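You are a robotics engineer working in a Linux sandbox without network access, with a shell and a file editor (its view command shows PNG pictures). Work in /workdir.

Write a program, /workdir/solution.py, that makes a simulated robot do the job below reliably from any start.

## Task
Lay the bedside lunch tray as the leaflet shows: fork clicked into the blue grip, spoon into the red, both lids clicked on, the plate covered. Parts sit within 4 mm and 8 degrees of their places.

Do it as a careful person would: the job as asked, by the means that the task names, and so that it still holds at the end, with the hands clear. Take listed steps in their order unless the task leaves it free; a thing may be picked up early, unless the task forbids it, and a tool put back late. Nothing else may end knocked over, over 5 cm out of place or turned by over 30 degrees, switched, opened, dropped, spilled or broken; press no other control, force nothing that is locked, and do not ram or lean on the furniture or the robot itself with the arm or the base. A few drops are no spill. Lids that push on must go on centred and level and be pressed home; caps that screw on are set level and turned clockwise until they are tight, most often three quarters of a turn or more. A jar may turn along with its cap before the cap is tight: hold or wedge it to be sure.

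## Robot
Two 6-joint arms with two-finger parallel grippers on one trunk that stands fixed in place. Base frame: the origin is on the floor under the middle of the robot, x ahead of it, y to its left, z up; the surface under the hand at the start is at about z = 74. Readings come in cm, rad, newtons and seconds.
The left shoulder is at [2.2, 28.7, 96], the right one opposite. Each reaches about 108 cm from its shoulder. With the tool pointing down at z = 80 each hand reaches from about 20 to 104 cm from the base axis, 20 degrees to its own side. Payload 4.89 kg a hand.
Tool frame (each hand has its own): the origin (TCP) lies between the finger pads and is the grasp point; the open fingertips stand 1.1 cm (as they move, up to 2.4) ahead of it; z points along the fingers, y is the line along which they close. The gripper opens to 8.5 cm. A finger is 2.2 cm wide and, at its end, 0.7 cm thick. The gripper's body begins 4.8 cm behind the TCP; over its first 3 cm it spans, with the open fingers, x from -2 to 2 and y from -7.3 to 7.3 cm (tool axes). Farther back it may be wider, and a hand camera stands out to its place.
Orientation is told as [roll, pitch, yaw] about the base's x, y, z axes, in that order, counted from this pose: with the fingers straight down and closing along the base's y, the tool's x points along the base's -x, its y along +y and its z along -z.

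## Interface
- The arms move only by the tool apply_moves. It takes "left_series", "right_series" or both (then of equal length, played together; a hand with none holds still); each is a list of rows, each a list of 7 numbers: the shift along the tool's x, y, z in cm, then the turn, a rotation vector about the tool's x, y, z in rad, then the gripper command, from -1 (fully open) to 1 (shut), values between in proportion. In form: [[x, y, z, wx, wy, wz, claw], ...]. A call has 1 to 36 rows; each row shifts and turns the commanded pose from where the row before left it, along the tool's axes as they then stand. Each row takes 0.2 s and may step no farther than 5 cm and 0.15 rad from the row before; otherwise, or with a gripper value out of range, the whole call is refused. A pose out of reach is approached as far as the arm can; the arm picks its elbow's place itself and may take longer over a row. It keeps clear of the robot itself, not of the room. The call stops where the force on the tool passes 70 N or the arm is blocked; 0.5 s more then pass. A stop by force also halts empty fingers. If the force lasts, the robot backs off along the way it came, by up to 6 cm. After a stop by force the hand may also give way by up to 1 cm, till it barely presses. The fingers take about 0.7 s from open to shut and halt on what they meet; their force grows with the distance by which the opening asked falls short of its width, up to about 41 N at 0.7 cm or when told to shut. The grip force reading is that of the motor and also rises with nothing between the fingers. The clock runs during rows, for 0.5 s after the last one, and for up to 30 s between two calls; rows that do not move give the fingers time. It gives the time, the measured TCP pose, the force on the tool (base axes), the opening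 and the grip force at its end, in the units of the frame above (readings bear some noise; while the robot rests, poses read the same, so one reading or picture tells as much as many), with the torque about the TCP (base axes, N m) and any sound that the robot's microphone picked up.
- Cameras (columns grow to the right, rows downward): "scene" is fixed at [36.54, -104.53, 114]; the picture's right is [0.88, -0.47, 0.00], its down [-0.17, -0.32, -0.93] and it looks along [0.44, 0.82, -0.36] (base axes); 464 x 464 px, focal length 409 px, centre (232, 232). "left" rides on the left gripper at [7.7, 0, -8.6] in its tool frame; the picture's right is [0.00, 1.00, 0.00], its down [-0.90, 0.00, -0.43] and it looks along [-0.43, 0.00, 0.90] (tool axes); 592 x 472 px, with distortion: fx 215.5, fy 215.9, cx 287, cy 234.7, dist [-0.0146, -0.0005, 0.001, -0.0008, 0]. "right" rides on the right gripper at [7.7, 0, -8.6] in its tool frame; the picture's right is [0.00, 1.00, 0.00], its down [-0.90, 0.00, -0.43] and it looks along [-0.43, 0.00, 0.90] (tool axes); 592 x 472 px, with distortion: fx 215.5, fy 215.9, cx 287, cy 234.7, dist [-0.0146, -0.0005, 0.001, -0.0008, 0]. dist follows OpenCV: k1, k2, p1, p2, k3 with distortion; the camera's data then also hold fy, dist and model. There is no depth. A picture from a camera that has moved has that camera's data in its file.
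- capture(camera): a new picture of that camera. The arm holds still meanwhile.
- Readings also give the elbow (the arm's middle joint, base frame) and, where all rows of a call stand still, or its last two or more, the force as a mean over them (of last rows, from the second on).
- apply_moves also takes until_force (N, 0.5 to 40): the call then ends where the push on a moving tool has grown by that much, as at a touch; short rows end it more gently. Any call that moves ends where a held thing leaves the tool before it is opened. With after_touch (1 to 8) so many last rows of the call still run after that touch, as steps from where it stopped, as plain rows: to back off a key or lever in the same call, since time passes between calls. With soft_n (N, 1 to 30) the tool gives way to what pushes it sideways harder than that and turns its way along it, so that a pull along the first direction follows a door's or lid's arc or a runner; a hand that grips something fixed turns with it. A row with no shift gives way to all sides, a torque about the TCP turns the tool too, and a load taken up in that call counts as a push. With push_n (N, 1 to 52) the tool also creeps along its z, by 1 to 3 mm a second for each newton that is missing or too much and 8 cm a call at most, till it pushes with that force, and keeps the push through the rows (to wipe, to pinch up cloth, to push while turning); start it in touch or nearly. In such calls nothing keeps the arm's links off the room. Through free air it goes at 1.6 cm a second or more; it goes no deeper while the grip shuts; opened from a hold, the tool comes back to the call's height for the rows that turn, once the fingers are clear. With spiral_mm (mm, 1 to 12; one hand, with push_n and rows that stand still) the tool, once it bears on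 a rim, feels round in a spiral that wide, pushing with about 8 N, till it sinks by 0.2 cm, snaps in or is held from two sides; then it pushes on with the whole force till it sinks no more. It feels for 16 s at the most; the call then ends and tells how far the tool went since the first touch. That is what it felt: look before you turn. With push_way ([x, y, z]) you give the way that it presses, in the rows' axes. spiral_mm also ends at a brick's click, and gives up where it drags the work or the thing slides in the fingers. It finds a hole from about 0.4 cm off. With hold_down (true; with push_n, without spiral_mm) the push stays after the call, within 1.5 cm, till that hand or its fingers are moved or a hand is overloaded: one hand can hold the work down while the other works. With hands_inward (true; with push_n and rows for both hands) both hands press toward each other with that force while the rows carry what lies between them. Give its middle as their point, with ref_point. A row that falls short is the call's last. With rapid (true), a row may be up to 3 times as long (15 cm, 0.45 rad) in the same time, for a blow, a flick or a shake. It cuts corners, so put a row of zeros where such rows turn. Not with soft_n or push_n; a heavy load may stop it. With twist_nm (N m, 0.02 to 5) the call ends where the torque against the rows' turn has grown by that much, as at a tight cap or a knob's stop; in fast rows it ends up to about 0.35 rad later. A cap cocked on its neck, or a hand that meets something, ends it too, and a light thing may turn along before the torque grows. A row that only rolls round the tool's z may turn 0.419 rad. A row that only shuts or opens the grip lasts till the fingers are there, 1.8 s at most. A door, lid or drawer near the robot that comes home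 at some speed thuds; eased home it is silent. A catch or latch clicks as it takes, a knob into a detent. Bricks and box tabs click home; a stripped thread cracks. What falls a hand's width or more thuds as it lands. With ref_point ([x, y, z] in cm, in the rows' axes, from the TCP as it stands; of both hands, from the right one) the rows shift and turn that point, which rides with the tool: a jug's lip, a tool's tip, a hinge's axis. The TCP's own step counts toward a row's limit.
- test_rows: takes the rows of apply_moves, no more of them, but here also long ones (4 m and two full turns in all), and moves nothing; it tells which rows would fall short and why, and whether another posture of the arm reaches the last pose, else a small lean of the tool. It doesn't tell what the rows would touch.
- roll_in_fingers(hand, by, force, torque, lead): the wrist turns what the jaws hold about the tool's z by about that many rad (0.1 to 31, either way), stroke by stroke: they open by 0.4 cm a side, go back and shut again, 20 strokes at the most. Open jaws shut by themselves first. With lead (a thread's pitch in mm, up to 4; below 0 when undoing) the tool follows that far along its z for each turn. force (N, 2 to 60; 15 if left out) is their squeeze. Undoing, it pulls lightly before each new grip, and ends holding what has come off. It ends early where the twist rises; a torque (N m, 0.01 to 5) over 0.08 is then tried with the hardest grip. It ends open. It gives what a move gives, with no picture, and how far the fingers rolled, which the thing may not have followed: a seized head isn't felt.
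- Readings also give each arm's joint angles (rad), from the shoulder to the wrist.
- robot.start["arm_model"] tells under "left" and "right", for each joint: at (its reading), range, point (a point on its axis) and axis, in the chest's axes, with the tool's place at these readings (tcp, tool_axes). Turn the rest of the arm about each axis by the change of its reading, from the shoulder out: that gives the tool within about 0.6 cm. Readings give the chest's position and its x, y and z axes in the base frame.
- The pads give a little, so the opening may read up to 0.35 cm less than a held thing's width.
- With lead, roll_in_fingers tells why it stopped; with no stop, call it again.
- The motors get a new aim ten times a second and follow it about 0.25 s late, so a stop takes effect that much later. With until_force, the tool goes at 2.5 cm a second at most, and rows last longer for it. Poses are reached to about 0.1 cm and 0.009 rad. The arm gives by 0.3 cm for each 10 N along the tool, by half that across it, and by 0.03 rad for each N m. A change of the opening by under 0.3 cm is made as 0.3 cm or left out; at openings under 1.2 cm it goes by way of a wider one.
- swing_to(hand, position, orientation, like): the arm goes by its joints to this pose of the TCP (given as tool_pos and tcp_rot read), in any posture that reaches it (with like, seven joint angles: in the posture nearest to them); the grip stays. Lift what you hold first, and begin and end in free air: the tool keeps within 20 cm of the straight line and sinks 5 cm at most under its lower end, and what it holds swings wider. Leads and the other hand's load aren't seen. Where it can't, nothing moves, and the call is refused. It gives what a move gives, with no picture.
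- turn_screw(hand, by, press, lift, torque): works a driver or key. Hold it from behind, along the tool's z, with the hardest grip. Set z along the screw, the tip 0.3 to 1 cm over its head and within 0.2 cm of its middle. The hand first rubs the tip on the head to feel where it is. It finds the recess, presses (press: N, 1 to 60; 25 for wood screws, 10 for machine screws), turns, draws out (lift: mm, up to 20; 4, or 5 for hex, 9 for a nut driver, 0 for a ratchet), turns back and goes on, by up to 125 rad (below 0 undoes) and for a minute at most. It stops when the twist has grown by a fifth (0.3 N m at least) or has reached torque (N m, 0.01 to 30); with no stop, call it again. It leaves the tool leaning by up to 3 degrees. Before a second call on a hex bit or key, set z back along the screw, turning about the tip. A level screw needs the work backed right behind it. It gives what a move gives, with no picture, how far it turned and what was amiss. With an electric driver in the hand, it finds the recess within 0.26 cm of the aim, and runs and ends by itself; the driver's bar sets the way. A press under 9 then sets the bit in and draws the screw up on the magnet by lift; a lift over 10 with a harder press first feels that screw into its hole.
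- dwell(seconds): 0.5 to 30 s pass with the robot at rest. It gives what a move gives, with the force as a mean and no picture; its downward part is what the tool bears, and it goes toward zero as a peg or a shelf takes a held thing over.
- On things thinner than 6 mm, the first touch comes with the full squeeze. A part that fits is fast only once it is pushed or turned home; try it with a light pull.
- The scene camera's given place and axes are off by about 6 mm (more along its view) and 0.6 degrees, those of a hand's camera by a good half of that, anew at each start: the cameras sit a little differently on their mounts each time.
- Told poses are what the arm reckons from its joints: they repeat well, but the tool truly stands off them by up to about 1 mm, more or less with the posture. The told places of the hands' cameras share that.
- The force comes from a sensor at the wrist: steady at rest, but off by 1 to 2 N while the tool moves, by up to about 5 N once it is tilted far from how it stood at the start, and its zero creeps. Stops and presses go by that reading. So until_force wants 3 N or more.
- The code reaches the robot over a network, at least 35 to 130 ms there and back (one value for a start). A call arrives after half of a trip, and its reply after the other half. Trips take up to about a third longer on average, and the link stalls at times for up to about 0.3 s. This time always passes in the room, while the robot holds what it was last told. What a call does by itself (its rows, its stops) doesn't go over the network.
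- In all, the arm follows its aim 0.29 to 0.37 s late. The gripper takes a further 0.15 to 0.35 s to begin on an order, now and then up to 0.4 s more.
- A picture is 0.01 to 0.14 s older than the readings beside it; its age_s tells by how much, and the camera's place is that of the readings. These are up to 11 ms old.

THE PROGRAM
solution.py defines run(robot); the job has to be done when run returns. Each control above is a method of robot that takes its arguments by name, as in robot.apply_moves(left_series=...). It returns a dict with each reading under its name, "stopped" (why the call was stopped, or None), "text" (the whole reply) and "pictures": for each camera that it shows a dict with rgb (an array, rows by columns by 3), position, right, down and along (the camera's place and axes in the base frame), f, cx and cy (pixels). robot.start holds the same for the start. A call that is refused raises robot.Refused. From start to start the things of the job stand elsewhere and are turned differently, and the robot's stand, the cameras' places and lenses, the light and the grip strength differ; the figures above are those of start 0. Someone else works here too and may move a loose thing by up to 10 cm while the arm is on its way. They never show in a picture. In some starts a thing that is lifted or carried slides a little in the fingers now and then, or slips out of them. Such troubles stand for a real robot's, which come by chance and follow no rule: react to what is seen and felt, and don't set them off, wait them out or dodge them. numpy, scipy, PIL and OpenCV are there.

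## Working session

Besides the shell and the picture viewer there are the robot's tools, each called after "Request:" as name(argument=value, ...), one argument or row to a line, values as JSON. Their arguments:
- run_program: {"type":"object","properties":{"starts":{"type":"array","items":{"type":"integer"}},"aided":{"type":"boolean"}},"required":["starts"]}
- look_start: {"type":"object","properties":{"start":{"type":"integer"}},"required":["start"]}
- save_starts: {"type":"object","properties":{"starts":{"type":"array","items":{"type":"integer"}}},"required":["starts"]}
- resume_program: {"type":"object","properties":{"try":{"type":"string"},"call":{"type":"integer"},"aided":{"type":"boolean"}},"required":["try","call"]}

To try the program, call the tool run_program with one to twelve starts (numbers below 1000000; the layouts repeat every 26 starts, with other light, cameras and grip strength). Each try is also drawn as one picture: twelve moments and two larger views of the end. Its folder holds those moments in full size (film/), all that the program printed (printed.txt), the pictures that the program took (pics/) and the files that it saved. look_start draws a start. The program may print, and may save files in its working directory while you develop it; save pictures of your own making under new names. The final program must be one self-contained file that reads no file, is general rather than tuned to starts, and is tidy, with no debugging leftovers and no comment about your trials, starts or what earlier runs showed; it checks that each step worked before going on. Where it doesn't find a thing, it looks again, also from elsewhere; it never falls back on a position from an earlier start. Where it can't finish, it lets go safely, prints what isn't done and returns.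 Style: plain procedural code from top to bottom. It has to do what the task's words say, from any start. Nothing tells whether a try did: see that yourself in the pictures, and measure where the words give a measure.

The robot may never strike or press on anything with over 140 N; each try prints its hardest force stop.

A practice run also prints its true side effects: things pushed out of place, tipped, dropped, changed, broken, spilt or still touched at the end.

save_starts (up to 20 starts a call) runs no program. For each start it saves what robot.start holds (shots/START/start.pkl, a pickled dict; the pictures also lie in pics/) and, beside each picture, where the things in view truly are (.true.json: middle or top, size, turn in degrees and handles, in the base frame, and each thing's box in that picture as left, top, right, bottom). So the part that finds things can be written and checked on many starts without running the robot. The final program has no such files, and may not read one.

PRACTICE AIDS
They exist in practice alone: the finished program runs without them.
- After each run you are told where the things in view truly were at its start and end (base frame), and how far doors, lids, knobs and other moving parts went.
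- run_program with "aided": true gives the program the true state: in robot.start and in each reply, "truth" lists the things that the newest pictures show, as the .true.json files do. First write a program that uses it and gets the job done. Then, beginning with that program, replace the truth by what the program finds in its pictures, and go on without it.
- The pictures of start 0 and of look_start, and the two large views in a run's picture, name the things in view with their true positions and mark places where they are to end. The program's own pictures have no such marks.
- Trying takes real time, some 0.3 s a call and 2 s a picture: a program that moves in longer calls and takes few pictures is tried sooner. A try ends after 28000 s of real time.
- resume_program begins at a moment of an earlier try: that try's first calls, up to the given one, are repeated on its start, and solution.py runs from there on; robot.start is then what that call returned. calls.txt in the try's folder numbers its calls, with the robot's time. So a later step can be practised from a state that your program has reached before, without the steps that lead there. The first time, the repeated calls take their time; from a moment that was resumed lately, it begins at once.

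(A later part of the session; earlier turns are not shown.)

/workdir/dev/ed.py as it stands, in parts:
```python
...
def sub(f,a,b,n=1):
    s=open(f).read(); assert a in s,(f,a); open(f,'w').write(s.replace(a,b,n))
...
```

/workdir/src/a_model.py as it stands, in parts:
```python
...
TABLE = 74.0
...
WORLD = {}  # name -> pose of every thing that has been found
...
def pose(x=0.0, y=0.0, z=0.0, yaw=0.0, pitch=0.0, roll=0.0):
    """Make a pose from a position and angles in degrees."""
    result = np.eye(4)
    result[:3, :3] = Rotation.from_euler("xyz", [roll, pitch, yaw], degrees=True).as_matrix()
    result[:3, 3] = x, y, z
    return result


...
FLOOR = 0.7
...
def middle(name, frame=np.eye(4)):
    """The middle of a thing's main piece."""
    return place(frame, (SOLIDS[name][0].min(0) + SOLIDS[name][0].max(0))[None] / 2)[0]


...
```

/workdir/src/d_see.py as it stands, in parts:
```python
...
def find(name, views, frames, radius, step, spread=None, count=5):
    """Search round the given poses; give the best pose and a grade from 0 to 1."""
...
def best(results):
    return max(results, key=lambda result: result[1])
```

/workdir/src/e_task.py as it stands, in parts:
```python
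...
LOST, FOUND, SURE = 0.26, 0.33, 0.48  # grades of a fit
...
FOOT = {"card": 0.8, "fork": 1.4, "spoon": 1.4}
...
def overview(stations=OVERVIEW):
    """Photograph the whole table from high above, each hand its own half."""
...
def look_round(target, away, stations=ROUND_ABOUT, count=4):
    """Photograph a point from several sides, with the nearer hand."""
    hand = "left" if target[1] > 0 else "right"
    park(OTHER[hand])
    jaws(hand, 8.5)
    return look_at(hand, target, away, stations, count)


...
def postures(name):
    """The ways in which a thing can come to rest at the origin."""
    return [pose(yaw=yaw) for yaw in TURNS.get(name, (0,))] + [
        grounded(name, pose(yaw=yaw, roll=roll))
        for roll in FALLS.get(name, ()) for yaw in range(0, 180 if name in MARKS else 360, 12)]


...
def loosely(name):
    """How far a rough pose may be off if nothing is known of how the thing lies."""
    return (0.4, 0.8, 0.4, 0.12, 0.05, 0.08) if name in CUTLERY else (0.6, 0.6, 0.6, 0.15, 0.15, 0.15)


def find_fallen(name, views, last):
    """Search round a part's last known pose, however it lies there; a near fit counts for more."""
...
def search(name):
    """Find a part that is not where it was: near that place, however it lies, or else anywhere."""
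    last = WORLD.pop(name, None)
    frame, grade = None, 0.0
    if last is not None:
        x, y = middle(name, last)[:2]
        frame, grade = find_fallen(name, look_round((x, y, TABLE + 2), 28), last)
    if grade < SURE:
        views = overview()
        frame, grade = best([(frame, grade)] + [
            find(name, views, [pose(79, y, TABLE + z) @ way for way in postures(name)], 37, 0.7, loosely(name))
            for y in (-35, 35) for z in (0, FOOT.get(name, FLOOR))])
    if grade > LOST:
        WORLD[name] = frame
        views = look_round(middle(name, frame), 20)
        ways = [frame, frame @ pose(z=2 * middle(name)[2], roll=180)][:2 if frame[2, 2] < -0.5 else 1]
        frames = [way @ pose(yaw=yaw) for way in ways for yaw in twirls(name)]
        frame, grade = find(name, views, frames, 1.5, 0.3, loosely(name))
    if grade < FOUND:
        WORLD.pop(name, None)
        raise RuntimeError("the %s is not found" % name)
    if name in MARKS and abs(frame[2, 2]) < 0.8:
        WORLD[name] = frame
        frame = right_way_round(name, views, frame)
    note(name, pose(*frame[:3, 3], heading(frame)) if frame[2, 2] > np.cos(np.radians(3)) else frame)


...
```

```bash
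cd /workdir/dev; cat > /tmp/e.py <<'EOF'
exec(open('ed.py').read())
sub(E, '''    frame, grade = None, 0.0
    if last is not None:
        x, y = middle(name, last)[:2]
        frame, grade = find_fallen(name, look_round((x, y, TABLE + 2), 28), last)
    if grade < SURE:
        views = overview()
        frame, grade = best([(frame, grade)] + [
            find(name, views, [pose(79, y, TABLE + z) @ way for way in postures(name)], 37, 0.7, loosely(name))
            for y in (-35, 35) for z in (0, FOOT.get(name, FLOOR))])
    if grade > LOST:
        WORLD[name] = frame
        views = look_round(middle(name, frame), 20)
''', '''    frame, grade, views = None, 0.0, []
    if last is not None:
        x, y = middle(name, last)[:2]
        views = look_round((x, y, TABLE + 2), 28)
        frame, grade = find_fallen(name, views, last)
    if grade < SURE:
        views, far = [], overview()
        frame, grade = best([(frame, grade)] + [
            find(name, far, [pose(79, y, TABLE + z) @ way for way in postures(name)], 37, 0.7, loosely(name))
            for y in (-35, 35) for z in (0, FOOT.get(name, FLOOR))])
    if grade > LOST:
        WORLD[name] = frame
        views += look_round(middle(name, frame), 20)
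''')
EOF
python /tmp/e.py; ./build.sh dev/wrap.py; cat wrap.py; cat ../src/a_model.py
```

```text
1732 solution.py


# ---- development logging
import pickle as _pk, time as _tm, traceback as _tb, inspect as _ins, warnings as _wn, random as _rd
_wn.simplefilter('ignore')
np.set_printoptions(suppress=True, precision=2, linewidth=200)
_L = open('log.txt', 'w'); _S = []; _depth = [0]; _T = {}; _done = set(); _msgs = []
_INJECT = globals().get('_INJECT', {})
def _log(*a): _L.write(' '.join(map(str, ('%6.1f' % STATE.get('reading', {}).get('t', 0), '  ' * _depth[0]) + a)) + '\n'); _L.flush()
_print = print
def print(*a): _log('PRINT', *a); _msgs.append(a[0])
_TN = {'tray': 'bedside tray', 'plate': 'lipped plate', 'cover': 'plate cover', 'bowl': 'pea soup bowl', 'bowl lid': 'soup bowl lid', 'holder': 'two-handled holder', 'pot': 'peach dessert pot', 'cup': 'tablet cup', 'beaker': 'feeding beaker', 'card': 'diet card', 'spout lid': 'spout lid', 'fork': 'short fork', 'spoon': 'short spoon', 'blue grip': 'weighted grip', 'red grip': 'weighted grip'}
def _cmp(n):
    T = [t for t in (STATE['robot'].last or {}).get('truth') or [] if t['name'] == _TN.get(n)]
    if not T or n not in WORLD: return ''
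    P = np.concatenate(SOLIDS[n]); c = place(WORLD[n], (P.min(0) + P.max(0))[None] / 2)[0]
    t = min(T, key=lambda t: norm(c - t['centre']))
    return 'ERR %s %s tilt %.0f/%s yaw %.0f/%s' % (n, c - t['centre'], angle(WORLD[n][:3, 1 if n in CUTLERY else 2], (0, 0, 1)), t['tilt'], heading(WORLD[n]), t['yaw'])
def _fmt(x):
    if isinstance(x, np.ndarray) and x.shape == (4, 4):
        return '<%.2f %.2f %.2f|%.0f %.0f %.0f>' % (*x[:3, 3], *Rotation.from_matrix(x[:3, :3]).as_euler('ZYX', degrees=True))
    if isinstance(x, (tuple, list)): return '(' + ', '.join(_fmt(y) for y in x[:4]) + (' ..' if len(x) > 4 else '') + ')'
    if isinstance(x, dict): return 'v%s' % x.get('id')
    if isinstance(x, (float, np.floating)): return '%.2f' % x
    return 'f' if callable(x) else str(x)[:60]
def _wrap(n, head):
    f = globals()[n]
    def g(*a, **k):
        if head: _log('>', n, _fmt(a))
        _depth[0] += 1; t0 = _tm.process_time()
        try: r = f(*a, **k)
        except Exception as e:
            _depth[0] -= 1; _log('!', n, repr(e)); raise
        _depth[0] -= 1
        if n == 'fit' and _ins.currentframe().f_back.f_code.co_name == 'find' or n == 'gone' and not r: return r
        e = _cmp(a[0]) if n in ('recheck', 'search') else _cmp(HELD[a[0]][0]) if n == 'recheck_load' else _cmp('tray') if n in ('inspect', 'survey') else ''
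        if not head or r is not None or e: _log('=', n, _fmt(a[:1]) if not head else '', '->', _fmt(r), e, '%.0fs' % (_tm.process_time() - t0) if _tm.process_time() - t0 > 5 else '')
        return r
    globals()[n] = g
class _Robot:
    def __init__(s, r): s.r = r; s.start = r.start; s.n = 0; s.last = None; s.Refused = r.Refused
    def capture(s, camera):
        s.n += 1; r = s.r.capture(camera=camera); s.last = r
        return r
    def apply_moves(s, **k):
        s.n += 1; h = 'left' if 'left_series' in k else 'right'; rows = k[h + '_series']
        if h in HELD and len(rows) > 6 and _INJECT.get(HELD[h][0], 0) > 0 and 'travel' in [f.function for f in _ins.stack(0)] and 'set_aside' not in [f.function for f in _ins.stack(0)]:
            n = HELD[h][0]; _INJECT[n] -= 1
            if _rd.random() < _INJECT[n] + 1:
                i = _rd.randrange(0, len(rows) - 4); rows = [list(x) for x in rows[:i + 4]]; k[h + '_series'] = rows
                for x in rows[i:]: x[6] = max(-1, 1 - (GRASPS[n]['width'] + 2.0) / 4.25)
                _log('INJECT', n, i)
        r = s.r.apply_moves(**k); extra = ' '.join('%s=%s' % (a[:5], b) for a, b in k.items() if 'series' not in a and 'way' not in a)
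        _log('.%d' % s.n, h[0], len(rows), extra, np.array(r[h + '_tool_pos']), 'F', np.array(r[h + '_wrist_force']), 'w', r[h + '_grip_width'], 'g', r[h + '_grip_force'], r.get('heard') or '', (r['stopped'] or '').split(': ', 1)[-1][:45], '' if r['stopped'] or 'short' not in r['text'] and 'meet' not in r['text'] else r['text'][:300].replace('\n', ' '))
        return r
_photo = photograph
def photograph(hand):
    v = _photo(hand); R = STATE['robot']; v['id'] = R.n; fr = _ins.stack(0)
    tag = '/'.join('%s:%s' % (f.function, f.frame.f_locals.get('name', '')) for f in fr[1:] if f.function not in ('g', 'run') and f.frame.f_globals is globals())
    _S.append(dict(id=R.n, hand=hand, tag=tag, line=fr[1].lineno, pic={k: x for k, x in R.last['pictures'][hand].items() if k != 'rgb'}, truth=R.last.get('truth'),
                   reading={k: x for k, x in STATE['reading'].items() if k not in ('pictures', 'arm_model', 'truth', 'text')}, world=dict(WORLD), held=dict(HELD), laid=list(LAID), mount=dict(STATE['mount']),
                   claw=dict(STATE['claw']), gains=dict(STATE['gains']), origin=STATE.get('origin')))
    _log('photo', R.n, hand, tag.split('/')[0])
    return v
for _n in ('lay', 'take', 'put', 'thread', 'hold_tray', 'press_lid', 'search', 'survey', 'push_till_click', 'put_back', 'inspect', 'set_aside', 'level_cutlery', 'roll_grip', 'make_way', 'drag'):
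    if _n in globals(): _wrap(_n, True)
for _n in ('plan', 'fit', 'find', 'recheck', 'recheck_load', 'gone', 'right_way_round', 'misplaced', 'rolled'): _wrap(_n, False)
_run = run
def run(robot):
    try: _run(_Robot(robot))
    except Exception as e:
        _log(_tb.format_exc()); _print('CRASH', repr(e))
    finally:
        _pk.dump(_S, open('snaps.pkl', 'wb')); _print(len(_msgs) - 1, 'problems;', *_msgs[-1:], 'cpu %.0f' % _tm.process_time())
"""Lay the bedside lunch tray in the order of its leaflet.

Lengths are in cm and poses are 4 x 4 matrices in the base frame. A part's own
frame has z up and its origin under its middle; the tray's x points to the
diner's right and its y away from the diner. A step that goes wrong raises
RuntimeError, and is then tried again from what the cameras show.
"""
import cv2
import numpy as np
from scipy.ndimage import gaussian_filter1d, maximum_filter1d
from scipy.spatial.transform import Rotation

TABLE = 74.0
SIDE = {"left": 1, "right": -1}
OTHER = {"left": "right", "right": "left"}
inv = np.linalg.inv
norm = np.linalg.norm

STATE = {}  # the robot, its newest reading, the jaw commands and the cameras' calibration
WORLD = {}  # name -> pose of every thing that has been found
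HELD = {}  # hand -> (name, pose of that part in the tool frame)
LAID = []  # the parts that lie in their places on the tray


# ------------------------------------------------------------------- poses

def pose(x=0.0, y=0.0, z=0.0, yaw=0.0, pitch=0.0, roll=0.0):
    """Make a pose from a position and angles in degrees."""
    result = np.eye(4)
    result[:3, :3] = Rotation.from_euler("xyz", [roll, pitch, yaw], degrees=True).as_matrix()
    result[:3, 3] = x, y, z
    return result


def twist(vector):
    """Make a pose from a shift and a rotation vector, or many poses from many."""
    vector = np.array(vector, float)
    result = np.tile(np.eye(4), vector.shape[:-1] + (1, 1))
    result[..., :3, :3] = Rotation.from_rotvec(vector[..., 3:]).as_matrix()
    result[..., :3, 3] = vector[..., :3]
    return result


def untwist(frame):
    return np.r_[frame[:3, 3], Rotation.from_matrix(frame[:3, :3]).as_rotvec()]


def place(frames, points):
    """Carry points from one frame, or from each of many, into the base frame."""
    return points @ np.swapaxes(frames[..., :3, :3], -1, -2) + frames[..., None, :3, 3]


def heading(frame):
    return np.degrees(np.arctan2(frame[1, 0], frame[0, 0]))


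def distance(first, second):
    return norm(first[:3, 3] - second[:3, 3])


def apart(first, second):
    """How far two poses of a small thing differ, in cm, their turn included."""
    return distance(first, second) + 3 * norm(untwist(inv(first) @ second)[3:])


def angle(first, second):
    """Degrees between two unit vectors."""
    return np.degrees(np.arccos(np.clip(first @ second, -1, 1)))


DOWN = pose(pitch=180)


# ------------------------------------------------------------------ shapes

def ring(radius, z, x=0.0, y=0.0):
    turn = np.linspace(0, 2 * np.pi, 49)
    return np.c_[x + radius * np.cos(turn), y + radius * np.sin(turn), np.full(49, z)]


def turned(*profile, x=0.0, y=0.0):
    """Points on a round solid, given as (radius, height) pairs."""
    return np.concatenate([ring(radius, z, x, y) for radius, z in profile])


def hoop(radius, z, x=0.0, y=0.0):
    """A thin round wall as convex pieces."""
    return [np.r_[ring(radius - 0.1, z, x, y)[k:k + 4], ring(radius + 0.1, z, x, y)[k:k + 4]] for k in range(0, 48, 3)]


def block(xs, ys, zs, end=None):
    """Points that fill a box; it tapers if another rectangle ends it."""
    def spread(span):
        return np.linspace(*span, int(abs(span[1] - span[0])) + 2)
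    a, b, c = (grid.ravel() for grid in np.meshgrid(spread(xs), spread(ys), spread(zs)))
    if end is not None:
        share = (c - zs[0]) / (zs[1] - zs[0])
        a = a + share * (end[0][0] + (a - xs[0]) * np.diff(end[0]) / np.diff(xs) - a)
        b = b + share * (end[1][0] + (b - ys[0]) * np.diff(end[1]) / np.diff(ys) - b)
    return np.c_[a, b, c]


FLOOR = 0.7
RINGS = {"plate": (-10.5, -4.0, 6.33), "bowl": (14.6, -8.0, 3.34), "holder": (12.5, 7.8, 3.24),
         "pot": (1.2, 9.8, 2.58), "cup": (-6.2, 9.8, 1.98)}
CRADLES = {"blue grip": 1.8, "red grip": 6.6}
LEAN = pose(roll=-30)
GRIP = [turned((1.3, 0), (1.4, 0.15), (1.4, 9.8), (1.27, 10))]
MOUNDS = (3.2, 1.16), (-2.6, 2.19), (-0.59, -3.35)
HANDLE = block((-0.52, 0.52), (-6.6, 1.6), (0, 0.25))

# Every thing is a list of convex pieces. Cutlery has its origin where it is held.
SOLIDS = {
    "tray": [block((-20, 20), (-14, 14), (0, FLOOR)), block((-18, -11), (9.3, 10.7), (0, 1.9))]
    + [block((-20, 20), (14 * s, 13.6 * s), (0, 1.75)) for s in (1, -1)]
    + [block((20 * s, 19.6 * s), (-14, 14), (0, 1.75)) for s in (1, -1)]
    + [block((x - 1, x + 1), (-13.5, -13.05), (0, 2.85)) for x in CRADLES.values()]
    + [block((x + 1.45 * s, x + 1.8 * s), (y - 0.3, y + 0.3), (0, 2.9))
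       for x in CRADLES.values() for s in (1, -1) for y in (-4, -12)]
    + [piece for x, y, radius in RINGS.values() for piece in hoop(radius, 1.25, x, y)],
    "leaflet": [place(LEAN, block((-21, 21), (0, 0.5), (z, z + 2))) for z in range(0, 30, 2)],
    "rest": [block((-4.2, 4.2), (-5.35, 4.3), (0, 0.6)), block((-4.2, 4.2), (-5.2, -4.3), (0, 1.4))],
    "stand": [block((-3.8, 3.8), (-2, 2), (0, 0.8)), block((-3.4, 3.4), (-0.7, 0.7), (0.8, 2))],
    "blue grip": GRIP,
    "red grip": GRIP,
    "fork": [HANDLE, np.r_[block((-0.52, 0.52), (1.5, 1.6), (0, 0.25)),
                           block((-1.27, 1.27), (2.9, 4.0), (0, 0.25))],
             block((-1.22, 1.22), (4.0, 7.2), (0.2, 0.5))],
    "spoon": [HANDLE, turned((1.65, 0.3), (0.8, -0.2)) * [1, 1.58, 1] + [0, 4.0, 0]],
    "pot": [turned((2.2, 0), (2.51, 4.42))],
    "cup": [turned((1.62, 0), (1.96, 3.02))],
    "card": [block((-2.95, 2.95), (-0.17, 0.17), (0, 5))],
    "plate": [turned((6.0, 0), (8.24, 0.9), (8.25, 3.17))]
    + [turned((2.4, 0.7), (2.33, 1.3), (1.85, 2.1), (0.9, 2.75), x=x, y=y) for x, y in MOUNDS],
    "cover": [turned((8.83, 0), (8.76, 0.9), (8.08, 2.0), (1.2, 3.0)), turned((1.2, 3.0), (1.42, 5.4))],
    "bowl": [turned((2.92, 0), (4.17, 2.0), (4.17, 4.7))],
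    "bowl lid": [turned((4.5, 0), (4.5, 0.72), (4.28, 1.1)), turned((1.08, 1.1), (1.24, 2.95))],
    "holder": [turned((2.8, 0), (2.88, 0.3), (2.86, 5.0))]
    + [block((3.0 * s, 6.1 * s), (-0.4, 0.4), (1.5, 4.8)) for s in (1, -1)],
    "beaker": [turned((2.36, 0), (2.44, 0.3), (2.42, 9.2))],
    "spout lid": [turned((2.75, 0), (2.79, 0.95), (2.6, 1.32)),
                  turned((1.0, 1.3), (0.52, 3.35), y=-2.0) * [1, 0.76, 1]],
}

# What is in the way of a hand that reaches into the plate.
HOLLOW = {"plate": [ring(8.0, 0.9)] + hoop(7.9, 3.17) + hoop(8.15, 3.17)
          + [ring(radius, z, x, y) for radius, z in ((2.4, 1.8), (1.9, 2.4), (1.3, 2.75)) for x, y in MOUNDS]}

# How each part is taken; the jaws close along y after a turn by one of the spins.
# width: between the pads; squeeze: opening asked; gap: opening on the way in;
# out, height: where the pads meet the part; depth: how far the tips reach past that;
# floor: lowest height for a fingertip; lean: most tilt of the tool against the part;
# period: turn that leaves the part looking the same.
ALL_ROUND = range(0, 360, 10)
GRASP_KEYS = "width", "squeeze", "gap", "out", "height", "depth", "floor", "lean", "period", "spins"
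GRASPS = {name: dict(zip(GRASP_KEYS, row)) for name, row in {
    "blue grip": (2.8, 0.0, 3.9, 0.0, 5.2, 0.8, 0.0, 110, 10, ALL_ROUND),
    "red grip": (2.8, 0.0, 3.9, 0.0, 5.2, 0.8, 0.0, 110, 10, ALL_ROUND),
    "fork": (1.0, 0.0, 3.0, 0.0, 0.1, 0.55, -0.6, 10, 360, (90,)),
    "spoon": (1.0, 0.0, 3.0, 0.0, 0.1, 0.55, -0.6, 10, 360, (90,)),
    "pot": (5.05, 4.7, 7.0, 0.0, 4.0, 2.0, 1.6, 100, 10, ALL_ROUND),
    "cup": (3.85, 3.5, 5.8, 0.0, 2.7, 1.5, 1.0, 100, 10, ALL_ROUND),
    "card": (6.0, 5.65, 7.6, 0.0, 3.5, 1.3, 1.7, 140, 180, (90, 270)),
    "plate": (0.5, 0.0, 2.4, 8.1, 2.6, 1.4, 1.2, 20, 360, ALL_ROUND),
    "cover": (2.9, 0.0, 5.2, 0.0, 5.1, 1.6, 3.4, 40, 10, ALL_ROUND),
    "bowl": (0.45, 0.0, 2.4, 4.0, 4.3, 1.3, 3.0, 40, 10, ALL_ROUND),
    "bowl lid": (2.5, 0.0, 4.8, 0.0, 2.7, 1.3, 1.35, 50, 10, ALL_ROUND),
    "holder": (5.8, 0.0, 7.6, 0.0, 3.6, 1.4, 1.6, 50, 180, (0, 180)),
    "beaker": (4.9, 0.0, 6.8, 0.0, 7.6, 1.5, 5.4, 100, 10, ALL_ROUND),
    "spout lid": (5.6, 0.0, 7.4, 0.0, 1.0, 0.75, 0.25, 130, 360, ALL_ROUND),
}.items()}
# Long parts can also be taken this far from the usual point.
ALONG = {"blue grip": [(0, 0, -3), (0, 0, 3)], "red grip": [(0, 0, -3), (0, 0, 3)],
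         "fork": [(0, -2.5, 0), (0, -5, 0)], "spoon": [(0, -2.5, 0), (0, -5, 0)], "beaker": [(0, 0, -2)],
         "card": [(0, 0, -1.5), (0, 0, 0.7)]}

# The leaflet's steps in order: part -> (what it goes on, its pose there, how deep it sinks in).
STEPS = {
    "blue grip": ("tray", pose(CRADLES["blue grip"], -12.75, 2.6, roll=-90), 1.5),
    "red grip": ("tray", pose(CRADLES["red grip"], -12.75, 2.6, roll=-90), 1.5),
    "fork": ("blue grip", pose(0, 0.12, 11.6, roll=90), 5.0),
    "spoon": ("red grip", pose(0, 0.12, 11.6, roll=90), 5.0),
    "pot": ("tray", pose(*RINGS["pot"][:2], FLOOR), 0.5),
    "cup": ("tray", pose(*RINGS["cup"][:2], FLOOR), 0.5),
    "card": ("tray", pose(-14.5, 10.0, FLOOR), 1.2),
    "plate": ("tray", pose(*RINGS["plate"][:2], FLOOR), 0.5),
    "cover": ("plate", pose(z=2.4), 0.8),
    "bowl": ("tray", pose(*RINGS["bowl"][:2], FLOOR), 0.5),
    "bowl lid": ("bowl", pose(z=4.2), 0.5),
    "holder": ("tray", pose(*RINGS["holder"][:2], FLOOR), 0.5),
    "beaker": ("holder", pose(z=0.4), 4.6),
    "spout lid": ("beaker", pose(z=8.4), 0.8),
}
CUTLERY = ("fork", "spoon")
FLAT = CUTLERY + ("card",)
TOPPLING = ("blue grip", "red grip", "card", "beaker", "cup", "pot", "holder")
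SLIM = TOPPLING + ("spout lid",)  # held between the jaws, which hide nothing of them
# The rolls at which a fallen part comes to rest, on the table or on an edge.
FALLS = {**dict.fromkeys(TOPPLING, (90,)), "cup": (40, 90), "pot": (40, 90), "spout lid": (115, 205)}
# Lids that click on: the height of the face that is pressed, and how far the click lowers them.
LIDS = {"bowl lid": (1.1, 0.2), "spout lid": (1.3, 0.2)}


def middle(name, frame=np.eye(4)):
    """The middle of a thing's main piece."""
    return place(frame, (SOLIDS[name][0].min(0) + SOLIDS[name][0].max(0))[None] / 2)[0]


def grounded(name, frame):
    """Shift a pose so that the thing lies on the plane z = 0, with its middle over the origin."""
    return pose(*-middle(name, frame)[:2], -place(frame, np.concatenate(SOLIDS[name]))[:, 2].min()) @ frame


def tip_ahead(width):
    """How far the fingertips stand ahead of the TCP at this opening."""
    return np.sqrt(5.7 ** 2 - (width / 2 - 0.6) ** 2) - 3.3


def hand_pieces(width):
    """The gripper in its tool frame: two fingers, two linkages, body, cable block, camera."""
    half, tip = width / 2, tip_ahead(width)
    finger = np.r_[block((-1.1, 1.1), (half, half + 0.7), (tip, tip - 4.15)),
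                   block((-0.7, 0.7), (half + 0.7, half + 1.15), (tip - 1.2, tip - 4.15))]
    linkage = block((-1.4, 1.4), (half + 0.2, half + 3.0), (tip - 4.15, -8.5), ((-2, 2), (1.0, 7.2)))
    body = np.r_[block((-2, 2), (-2.4, 2.4), (-4.8, -8.5)), turned((3.9, -8.8), (3.9, -13))[::3]]
    return [finger, finger * [1, -1, 1], linkage, linkage * [1, -1, 1], body,
            block((-5.6, -3), (-2.2, 2.2), (-7.5, -12.6)), block((6.3, 8.4), (-2.2, 2.2), (-7.8, -11.6), ((4.0, 10.2), (-2.2, 2.2)))]
```

```bash
cd /workdir; cat src/b_plan.py src/c_move.py
```

```text
# ---------------------------------------------------------------- planning

CELL, CORNER, CELLS = 0.2, np.array([20.0, -90.0]), np.array([620, 900])
MARGINS = np.array([0.0, 0.05, 0.2, 0.6, 1.0, 1.6, 2.4])
BALL = np.array([p for p in np.ndindex(3, 3, 3) if p != (1, 1, 1)]) - 1.0
BALL /= norm(BALL, axis=1, keepdims=True)


def tool(hand):
    """The measured pose of a hand's TCP."""
    reading = STATE["reading"]
    return pose(*reading[hand + "_tool_pos"], *np.degrees(reading[hand + "_tcp_rot"])[::-1]) @ DOWN


def opening(hand):
    return STATE["reading"][hand + "_grip_width"]


def arm(hand, tools):
    """Solve the arm for many tool poses: points along its links, spare reach and wrist roll."""
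    side, base = SIDE[hand], STATE["shoulder"][hand]
    ahead = tools[:, :3, 2]
    wrist = tools[:, :3, 3] - 24.22 * ahead
    x, y = (wrist - base)[:, :2].T
    azimuth = np.arctan2(y, x) + side * np.arcsin(np.minimum(13.4 / np.hypot(x, y), 1))
    out = np.c_[np.cos(azimuth), np.sin(azimuth), 0 * azimuth]
    across = np.cross([0, 0, 1], out)
    axis = np.cross(ahead, across)
    bend = norm(axis, axis=1)
    axis /= bend[:, None] + 1e-9
    knuckle = wrist - 10 * axis
    far, high = ((knuckle - base) * out).sum(1), knuckle[:, 2] - base[2]
    span = np.hypot(far, high)
    rise = np.arctan2(high, far) + np.arccos(np.clip((42.5 ** 2 + span ** 2 - 39.2 ** 2) / (85 * span), -1, 1))
    elbow = base + 42.5 * (np.cos(rise)[:, None] * out + np.sin(rise)[:, None] * [0, 0, 1])
    links = [wrist + k * ahead for k in (-3, 4, 9)] + [knuckle + k * axis for k in (-3, 5)]
    links += [knuckle + side * k * across for k in (6, 13)]
    links += [knuckle + side * 12.7 * across + k * (elbow - knuckle - side * 12.7 * across)
              for k in (0.15, 0.3, 0.45, 0.6, 0.8, 1.0)]
    roll = np.degrees(np.arctan2((axis * tools[:, :3, 1]).sum(1), -(axis * tools[:, :3, 0]).sum(1)))
    spare = np.min([81.7 - span, 12 * (bend - 0.35), 0.5 * (far - 21), 0.15 * (172 - np.abs(roll))], 0)
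    return np.stack(links, 1), spare, roll


def arm_pieces(hand, frame):
    """A whole arm as convex pieces, with room for the robot's own collision check."""
    links = arm(hand, frame[None])[0][0]
    pieces = [place(frame, piece) for piece in hand_pieces(opening(hand))]
    return ([(piece[:, None] + 1.5 * BALL).reshape(-1, 3) for piece in pieces]
            + [centre + 8.0 * BALL for centre in links])


def solids(skip):
    return [place(frame, piece) for name, frame in WORLD.items() if name not in skip
            for piece in HOLLOW.get(name, SOLIDS[name])]


def terrain(pieces):
    """Height maps of the table with these pieces on it, widened by each of the margins."""
    heights = np.full(CELLS, TABLE, np.float32)
    for piece in sorted(pieces, key=lambda points: points[:, 2].max()):
        cells = np.round((piece[:, 1::-1] - CORNER[::-1]) / CELL).astype(np.int32)
        cv2.fillConvexPoly(heights, cv2.convexHull(cells), float(piece[:, 2].max()))
    sizes = 2 * np.round(MARGINS[1:] / CELL).astype(int) + 1
    return np.stack([cv2.dilate(heights, cv2.getStructuringElement(cv2.MORPH_ELLIPSE, (size, size)))
                     for size in sizes])


def relief(hand, skip=(), extra=()):
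    """Height maps of all that stands in this hand's way."""
    return terrain(solids(skip) + arm_pieces(OTHER[hand], tool(OTHER[hand])) + list(extra))


def headroom(maps, points):
    """Least height of each set of points over each of the maps."""
    cells = np.clip(np.round((points[..., :2] - CORNER) / CELL).astype(int), 0, CELLS - 1)
    return (points[..., 2] - maps[:, cells[..., 0], cells[..., 1]]).min(-1)


def arm_points(links):
    return (links[:, :, None] + 5.0 * BALL[BALL[:, 2] <= 0]).reshape(len(links), -1, 3)


def strain(hand, tools, width, maps):
    """Cost of standing at each tool pose; infinite if out of reach or touching anything."""
    links, spare, _ = arm(hand, tools)
    cost = np.full(len(tools), np.inf)
    ok = (spare > 0.6) & (tools[:, 2, 2] < -0.4)
    if ok.any():
        pieces = hand_pieces(width)
        fingers, body, limb = (
            MARGINS[(headroom(maps, points) > least).sum(0)] for points, least in (
                (place(tools[ok], np.concatenate(pieces[:2])), 0.05),
                (place(tools[ok], np.concatenate(pieces[2:])), 0.35), (arm_points(links[ok]), 1.5)))
        cost[ok] = np.where((fingers > 0) & (body > 0.5) & (limb > 1.5),
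                            0.8 / (fingers + 0.1) + 1.5 / (body + 0.05) + 1.5 / spare[ok], np.inf)
    return cost


def backed_off(tools, share=1.0):
    """The pose from which the hand looks at its target and starts its approach."""
    return pose(z=4.0 * share) @ tools @ pose(z=-3.5 * share)


def approach_strain(hand, tools, width, maps):
    cost = strain(hand, tools, width, maps)
    for share in (0.4, 1.0):
        ok = np.isfinite(cost)
        cost[ok] += 0.2 * strain(hand, backed_off(tools[ok], share), width, maps)
    return cost


def blend(start, end, shares, winding, delay):
    """Poses between two poses. They turn about the vertical all the way, but tip only after the delay."""
    x, y, z, w = Rotation.from_matrix(end[:3, :3] @ start[:3, :3].T).as_quat()
    turn = (np.degrees(2 * np.arctan2(z, w)) + 180) % 360 - 180 + 360 * winding
    tip = Rotation.from_matrix((pose(yaw=-turn) @ end)[:3, :3] @ start[:3, :3].T).as_rotvec()
    tips = Rotation.from_rotvec(np.outer(np.maximum(shares - delay, 0) / (1 - delay), tip))
    turns = Rotation.from_rotvec(np.outer(shares, [0, 0, np.radians(turn)]))
    frames = np.tile(np.eye(4), (len(shares), 1, 1))
    frames[:, :3, :3] = (turns * tips).as_matrix() @ start[:3, :3]
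    frames[:, :3, 3] = start[:3, 3] + np.outer(shares, end[:3, 3] - start[:3, 3])
    return frames


def courses(hand, start, end, delay):
    """Straight and bowed ways between two poses, the straight one first; heights are left for later."""
    shares = np.linspace(0, 1, 51)
    across = np.cross((end - start)[:3, 3], [0, 0, 1]) + 1e-6
    home = (STATE["shoulder"][hand] - (start + end)[:3, 3] / 2) * [1, 1, 0]
    bows = [size * home / norm(home) for size in (0, 6, 14, 24)]
    bows += [size * across / norm(across) * [1, 1, 0] for size in (4, -4, 9, -9, 15, -15, 22, -22)]
    for winding in (0, 1, -1):
        straight = blend(start, end, shares, winding, delay)
        for shape in (shares, shares ** 2, 1 - (1 - shares) ** 2):
            for bow in bows:
                frames = straight.copy()
                frames[:, :3, 3] += np.outer(np.sin(np.pi * shape), bow)
                yield frames


def route(hand, start, end, width, maps, load=(), delay=0.0):
    """Poses that lead from start to end clear of everything; None if there is no way.

    An empty hand goes high. A load is kept over the table, and goes round things rather than over them.
    """
    cloud = np.concatenate(hand_pieces(width) + list(load))
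    ends = np.array([start, end])
    least_spare = min(0.2, arm(hand, ends)[1].min() - 0.1)
    best_path, best_cost = None, np.inf
    for frames in courses(hand, start, end, delay):
        links, _, roll = arm(hand, frames)
        if np.abs(np.diff(roll)).max() > 90:
            continue
        swing = np.arccos(np.clip((frames[1:, :3, :3] * frames[:-1, :3, :3]).sum((1, 2)) / 2 - 0.5, -1, 1))
        steps = np.r_[0, norm(np.diff(frames[:, :2, 3], axis=0), axis=1) + 5 * swing]
        gone = np.cumsum(steps)
        points = np.concatenate([place(frames, cloud), arm_points(links)], 1)
        needed = maximum_filter1d(frames[:, 2, 3] + 2.2 - headroom(maps[-2:-1], points)[0], 3)
        needed[[0, -1]] = np.maximum(needed[[0, -1]], ends[:, 2, 3])
        if not load:
            cruise = np.minimum(TABLE + 16, np.minimum(start[2, 3] + gone, end[2, 3] + gone[-1] - gone))
            needed = np.max([needed, cruise, frames[:, 2, 3]], 0)
        frames[:, 2, 3] = (needed - 0.8 * np.abs(gone - gone[:, None])).max(1)
        path = np.concatenate([start[None], frames, end[None]])
        cost = gone[-1] + np.abs(np.diff(path[:, 2, 3])).sum()
        if load:
            fall = place(frames, np.concatenate(load))[..., 2].min(1) - TABLE
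            inside = np.r_[ends[:, :2, 3], WORLD["tray"][:2, 3] + [(-8, -45), (25, 45)]]
            astray = norm(frames[:, :2, 3] - np.clip(frames[:, :2, 3], inside.min(0), inside.max(0)), axis=1)
            cost += steps @ ((fall / 3) ** 2 + 4 * astray)
        if cost < best_cost and arm(hand, frames)[1].min() > least_spare:
            best_path, best_cost = path, cost
            if not load and needed.max() < max(TABLE + 24, ends[:, 2, 3].max() + 1):
                break
    if best_path is None and delay:
        return route(hand, start, end, width, maps, load)
    return best_path


def grasp_poses(spec, lean, out, along):
    """Tool poses, in the part's frame, that put the pads on the part; one for each spin."""
    slant = np.radians(min(abs(lean), 80))
    depth = np.clip((spec["height"] - spec["floor"] - 1.1 * np.sin(slant)) / np.cos(slant), 0.4, spec["depth"])
    grasp = pose(0, out, spec["height"], pitch=lean) @ DOWN @ pose(z=depth - tip_ahead(spec["width"]))
    return [pose(*along, yaw=spin) @ grasp for spin in spec["spins"]]


def reach_in(hand, name, tools, pads, width, maps):
    """For each of many grasps: how much higher the fingers have to stay, how deep they then bite, and the cost."""
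    shut = GRASPS[name]["width"]
    fingers = place(tools, np.concatenate(hand_pieces(width)[:2] + hand_pieces(shut)[:2]))
    shy = np.maximum(0.08 - headroom(maps[1:2], fingers)[0], 0)
    tips = place(tools, np.array([(x, 0, tip_ahead(shut)) for x in (-1.1, 1.1)]))
    bite = pads[:, 2] - tips[..., 2].min(1) - shy
    tools = twist(np.outer(shy, (0, 0, 1, 0, 0, 0))) @ tools
    cost = approach_strain(hand, tools, width, maps) + 4 * (1 + tools[:, 2, 2]) + 2 * shy + 12 * np.maximum(0.4 - bite, 0)
    return shy, bite, np.where((shy == 0) | (bite > (-0.15 if name in FLAT else 0.2)), cost, np.inf)


def plan(name, start, goal):
    """Choose a hand and a grasp that suit both ends of a transfer; rather not one that was tried before.

    Gives (hand, grasp in the part's frame, opening on the way in, how much deeper the fingers
    may feel their way, the goal turned to suit the grasp), or None.
    """
    spec = GRASPS[name]
    spins = np.array(spec["spins"])
    count, turns = len(spins), spins - spins[:, None]
    options = [(lean, out, along) for lean in range(-spec["lean"], spec["lean"] + 1, 10)
               for out in {spec["out"], -spec["out"]} for along in [(0, 0, 0)] + ALONG.get(name, [])]
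    grasps = np.array([grasp_poses(spec, *option) for option in options]).reshape(-1, 4, 4)
    offside = np.repeat([norm(along) for _, _, along in options], count)
    pads = np.repeat([np.add(along, (0, 0, spec["height"])) for _, _, along in options], count, 0)
    takes, puts = start @ grasps, goal @ grasps
    jaw_axes = [tools[:, :3, 1].reshape(-1, count, 3) for tools in (takes, puts)]
    swing = np.arccos(np.clip(jaw_axes[0] @ jaw_axes[1].transpose(0, 2, 1), -1, 1))
    stale = sum(4 / (1 + norm((takes - tried) * (2, 2, 2, 1), axis=(1, 2)) ** 2) for tried in STATE["tried"])
    choices = []
    for hand in SIDE:
        maps = relief(hand, skip=[name])
        shy_there, bite_there, there = reach_in(hand, name, puts, place(goal, pads), spec["width"] + 0.8, maps)
        there += 4 * np.abs(puts[:, 2, 1])
        for gap, risk in ((spec["gap"], 0), (spec["width"] + 0.8, 3 if start[2, 2] > 0.98 else 0.3)):
            shy_here, bite_here, here = reach_in(hand, name, takes, place(start, pads), gap, maps)
            here += risk + stale + offside + 2 * np.maximum(takes[:, 2, 0], 0)
            costs = here.reshape(-1, count, 1) + there.reshape(-1, 1, count) + 0.15 * swing
            costs = np.where(turns % spec["period"] == 0, costs, np.inf).reshape(-1, count)
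            for k in np.argsort(costs.min(1))[:8]:
                spin = costs[k].argmin()
                end = goal @ pose(yaw=turns[k % count, spin])
                j = k - k % count + spin
                raised = shy_there[j] * end[2, :3] if shy_there[j] > shy_here[k] + 0.1 else shy_here[k] * start[2, :3]
                grasp, deeper = pose(*raised) @ grasps[k], np.clip(0.45 - min(bite_here[k], bite_there[j]), 0, 0.3)
                choices.append((costs[k, spin], hand, grasp, gap, deeper, end, maps))
    for cost, hand, grasp, gap, deeper, end, maps in sorted(choices, key=lambda choice: choice[0]):
        load = [place(inv(grasp), piece) for piece in SOLIDS[name]]
        if cost < np.inf and route(hand, start @ grasp, end @ grasp, spec["width"], maps, load) is not None:
            return hand, grasp, gap, deeper, end
    return None

# ------------------------------------------------------------------ motion

def send(hand, rows, **options):
    """Play rows of (shift, turn) on one hand, keep the reading and see that nothing was lost."""
    series = [[float(value) for value in row] + [STATE["claw"][hand]] for row in rows]
    try:
        reading = STATE["reading"] = STATE["robot"].apply_moves(**{hand + "_series": series}, **options)
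    except STATE["robot"].Refused as refusal:
        raise RuntimeError("a move was refused: %s" % refusal)
    STATE["clicks"] += "snap" in str(reading.get("heard"))
    for holder, (name, in_tool) in list(HELD.items()):
        WORLD[name] = tool(holder) @ in_tool
        if opening(holder) < 0.4 * GRASPS[name]["width"] or reading[holder + "_grip_force"] < 2:
            del HELD[holder]
            raise RuntimeError("the %s fell from the fingers" % name)
    return reading["stopped"]


def follow(hand, path, step=3.5, **options):
    """Move through the poses of a path, in rows of at most step cm; give the reason of a stop."""
    legs = np.array([untwist(inv(a) @ b) for a, b in zip(path, path[1:])])
    marks = np.r_[0, np.cumsum(np.maximum(norm(legs[:, :3], axis=1) / step,
                                          norm(legs[:, 3:], axis=1) / 0.12) + 1e-6)]
    frames = []
    for mark in np.linspace(0, marks[-1], int(marks[-1]) + 2):
        leg = min(np.searchsorted(marks, mark, "right"), len(legs)) - 1
        frames.append(path[leg] @ twist(legs[leg] * (mark - marks[leg]) / (marks[leg + 1] - marks[leg])))
    rows = [untwist(inv(a) @ b) for a, b in zip(frames, frames[1:])]
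    if not options:
        rows.append(np.zeros(6))
    for first in range(0, len(rows), 36):
        stopped = send(hand, rows[first:first + 36], **options)
        if stopped:
            return stopped
    if not options and norm(STATE["reading"][hand + "_wrist_force"]) > 14:
        return "the hand presses on something"
    return None


def move(hand, end, step=2.0, **options):
    """Go straight to a pose. Leaving a thing that was only pressed may read as its loss; that is no stop."""
    stopped = follow(hand, [tool(hand), end], step, **options)
    if stopped and "left the tool" in stopped:
        stopped = follow(hand, [tool(hand), end], step, **options)
    return stopped


def settle(hand, end):
    """Move to a pose through free air and work off what the arm falls short of it."""
    for _ in range(3):
        error = untwist(inv(tool(hand)) @ end)
        if norm(error[:3]) < 0.06 and norm(error[3:]) < 0.008:
            return
        if move(hand, end):
            raise RuntimeError("the %s hand was stopped" % hand)
    if distance(tool(hand), end) > 0.5:
        raise RuntimeError("the %s hand does not get to its place" % hand)


def travel(hand, end):
    """Go to a pose past whatever stands between. A grip, which could roll away, stays upright till near the end."""
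    name, in_tool = HELD.get(hand, (None, None))
    load = [place(in_tool, piece) for piece in SOLIDS.get(name, ())]
    for _ in range(2):
        path = route(hand, tool(hand), end, opening(hand), relief(hand, skip=[name]), load, 0.65 * (name in CRADLES))
        if path is None:
            raise RuntimeError("no free way for the %s hand" % hand)
        stopped = follow(hand, path, 2.0 if name else 4.0)
        if not stopped and distance(tool(hand), end) < 3:
            return
        if "left the tool" not in str(stopped):
            break
    raise RuntimeError("the %s hand was stopped on its way" % hand)


def jaws(hand, width):
    """Ask for an opening and wait till the fingers stand."""
    claw = float(np.clip(1 - width / 4.25, -1, 1))
    if claw != STATE["claw"][hand]:
        STATE["claw"][hand] = claw
        send(hand, np.zeros((2, 6)))


def park(hand):
    """Take a hand to its own side, high and out of the other's way."""
    end = pose(46, 50 * SIDE[hand], 103) @ DOWN
    if distance(tool(hand), end) > 2:
        travel(hand, end)


def begin(robot):
    for table in (STATE, WORLD, HELD, LAID):
        table.clear()
    start = robot.start
    STATE.update(robot=robot, reading=start, clicks=0, tried=[], claw={}, shoulder={}, mount={}, gains={})
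    for hand in SIDE:
        STATE["claw"][hand] = -1.0
        STATE["mount"][hand] = np.eye(4)
        STATE["shoulder"][hand] = np.add(start["chest position"], start["arm_model"][hand]["point"][0])


CAMERA = np.array([[0, -0.9027, -0.4303, 7.685], [1, 0, 0, 0], [0, -0.4303, 0.9027, -8.566], [0, 0, 0, 1]])


def viewpoint(target, away, yaw, lean):
    """Tool pose whose camera has the target in the free part of its picture, that far away."""
    sight = CAMERA[:3, 3] + away * np.array([-0.14, 0, 0.99])
    return pose(*target, yaw, lean) @ DOWN @ pose(*-sight)
```

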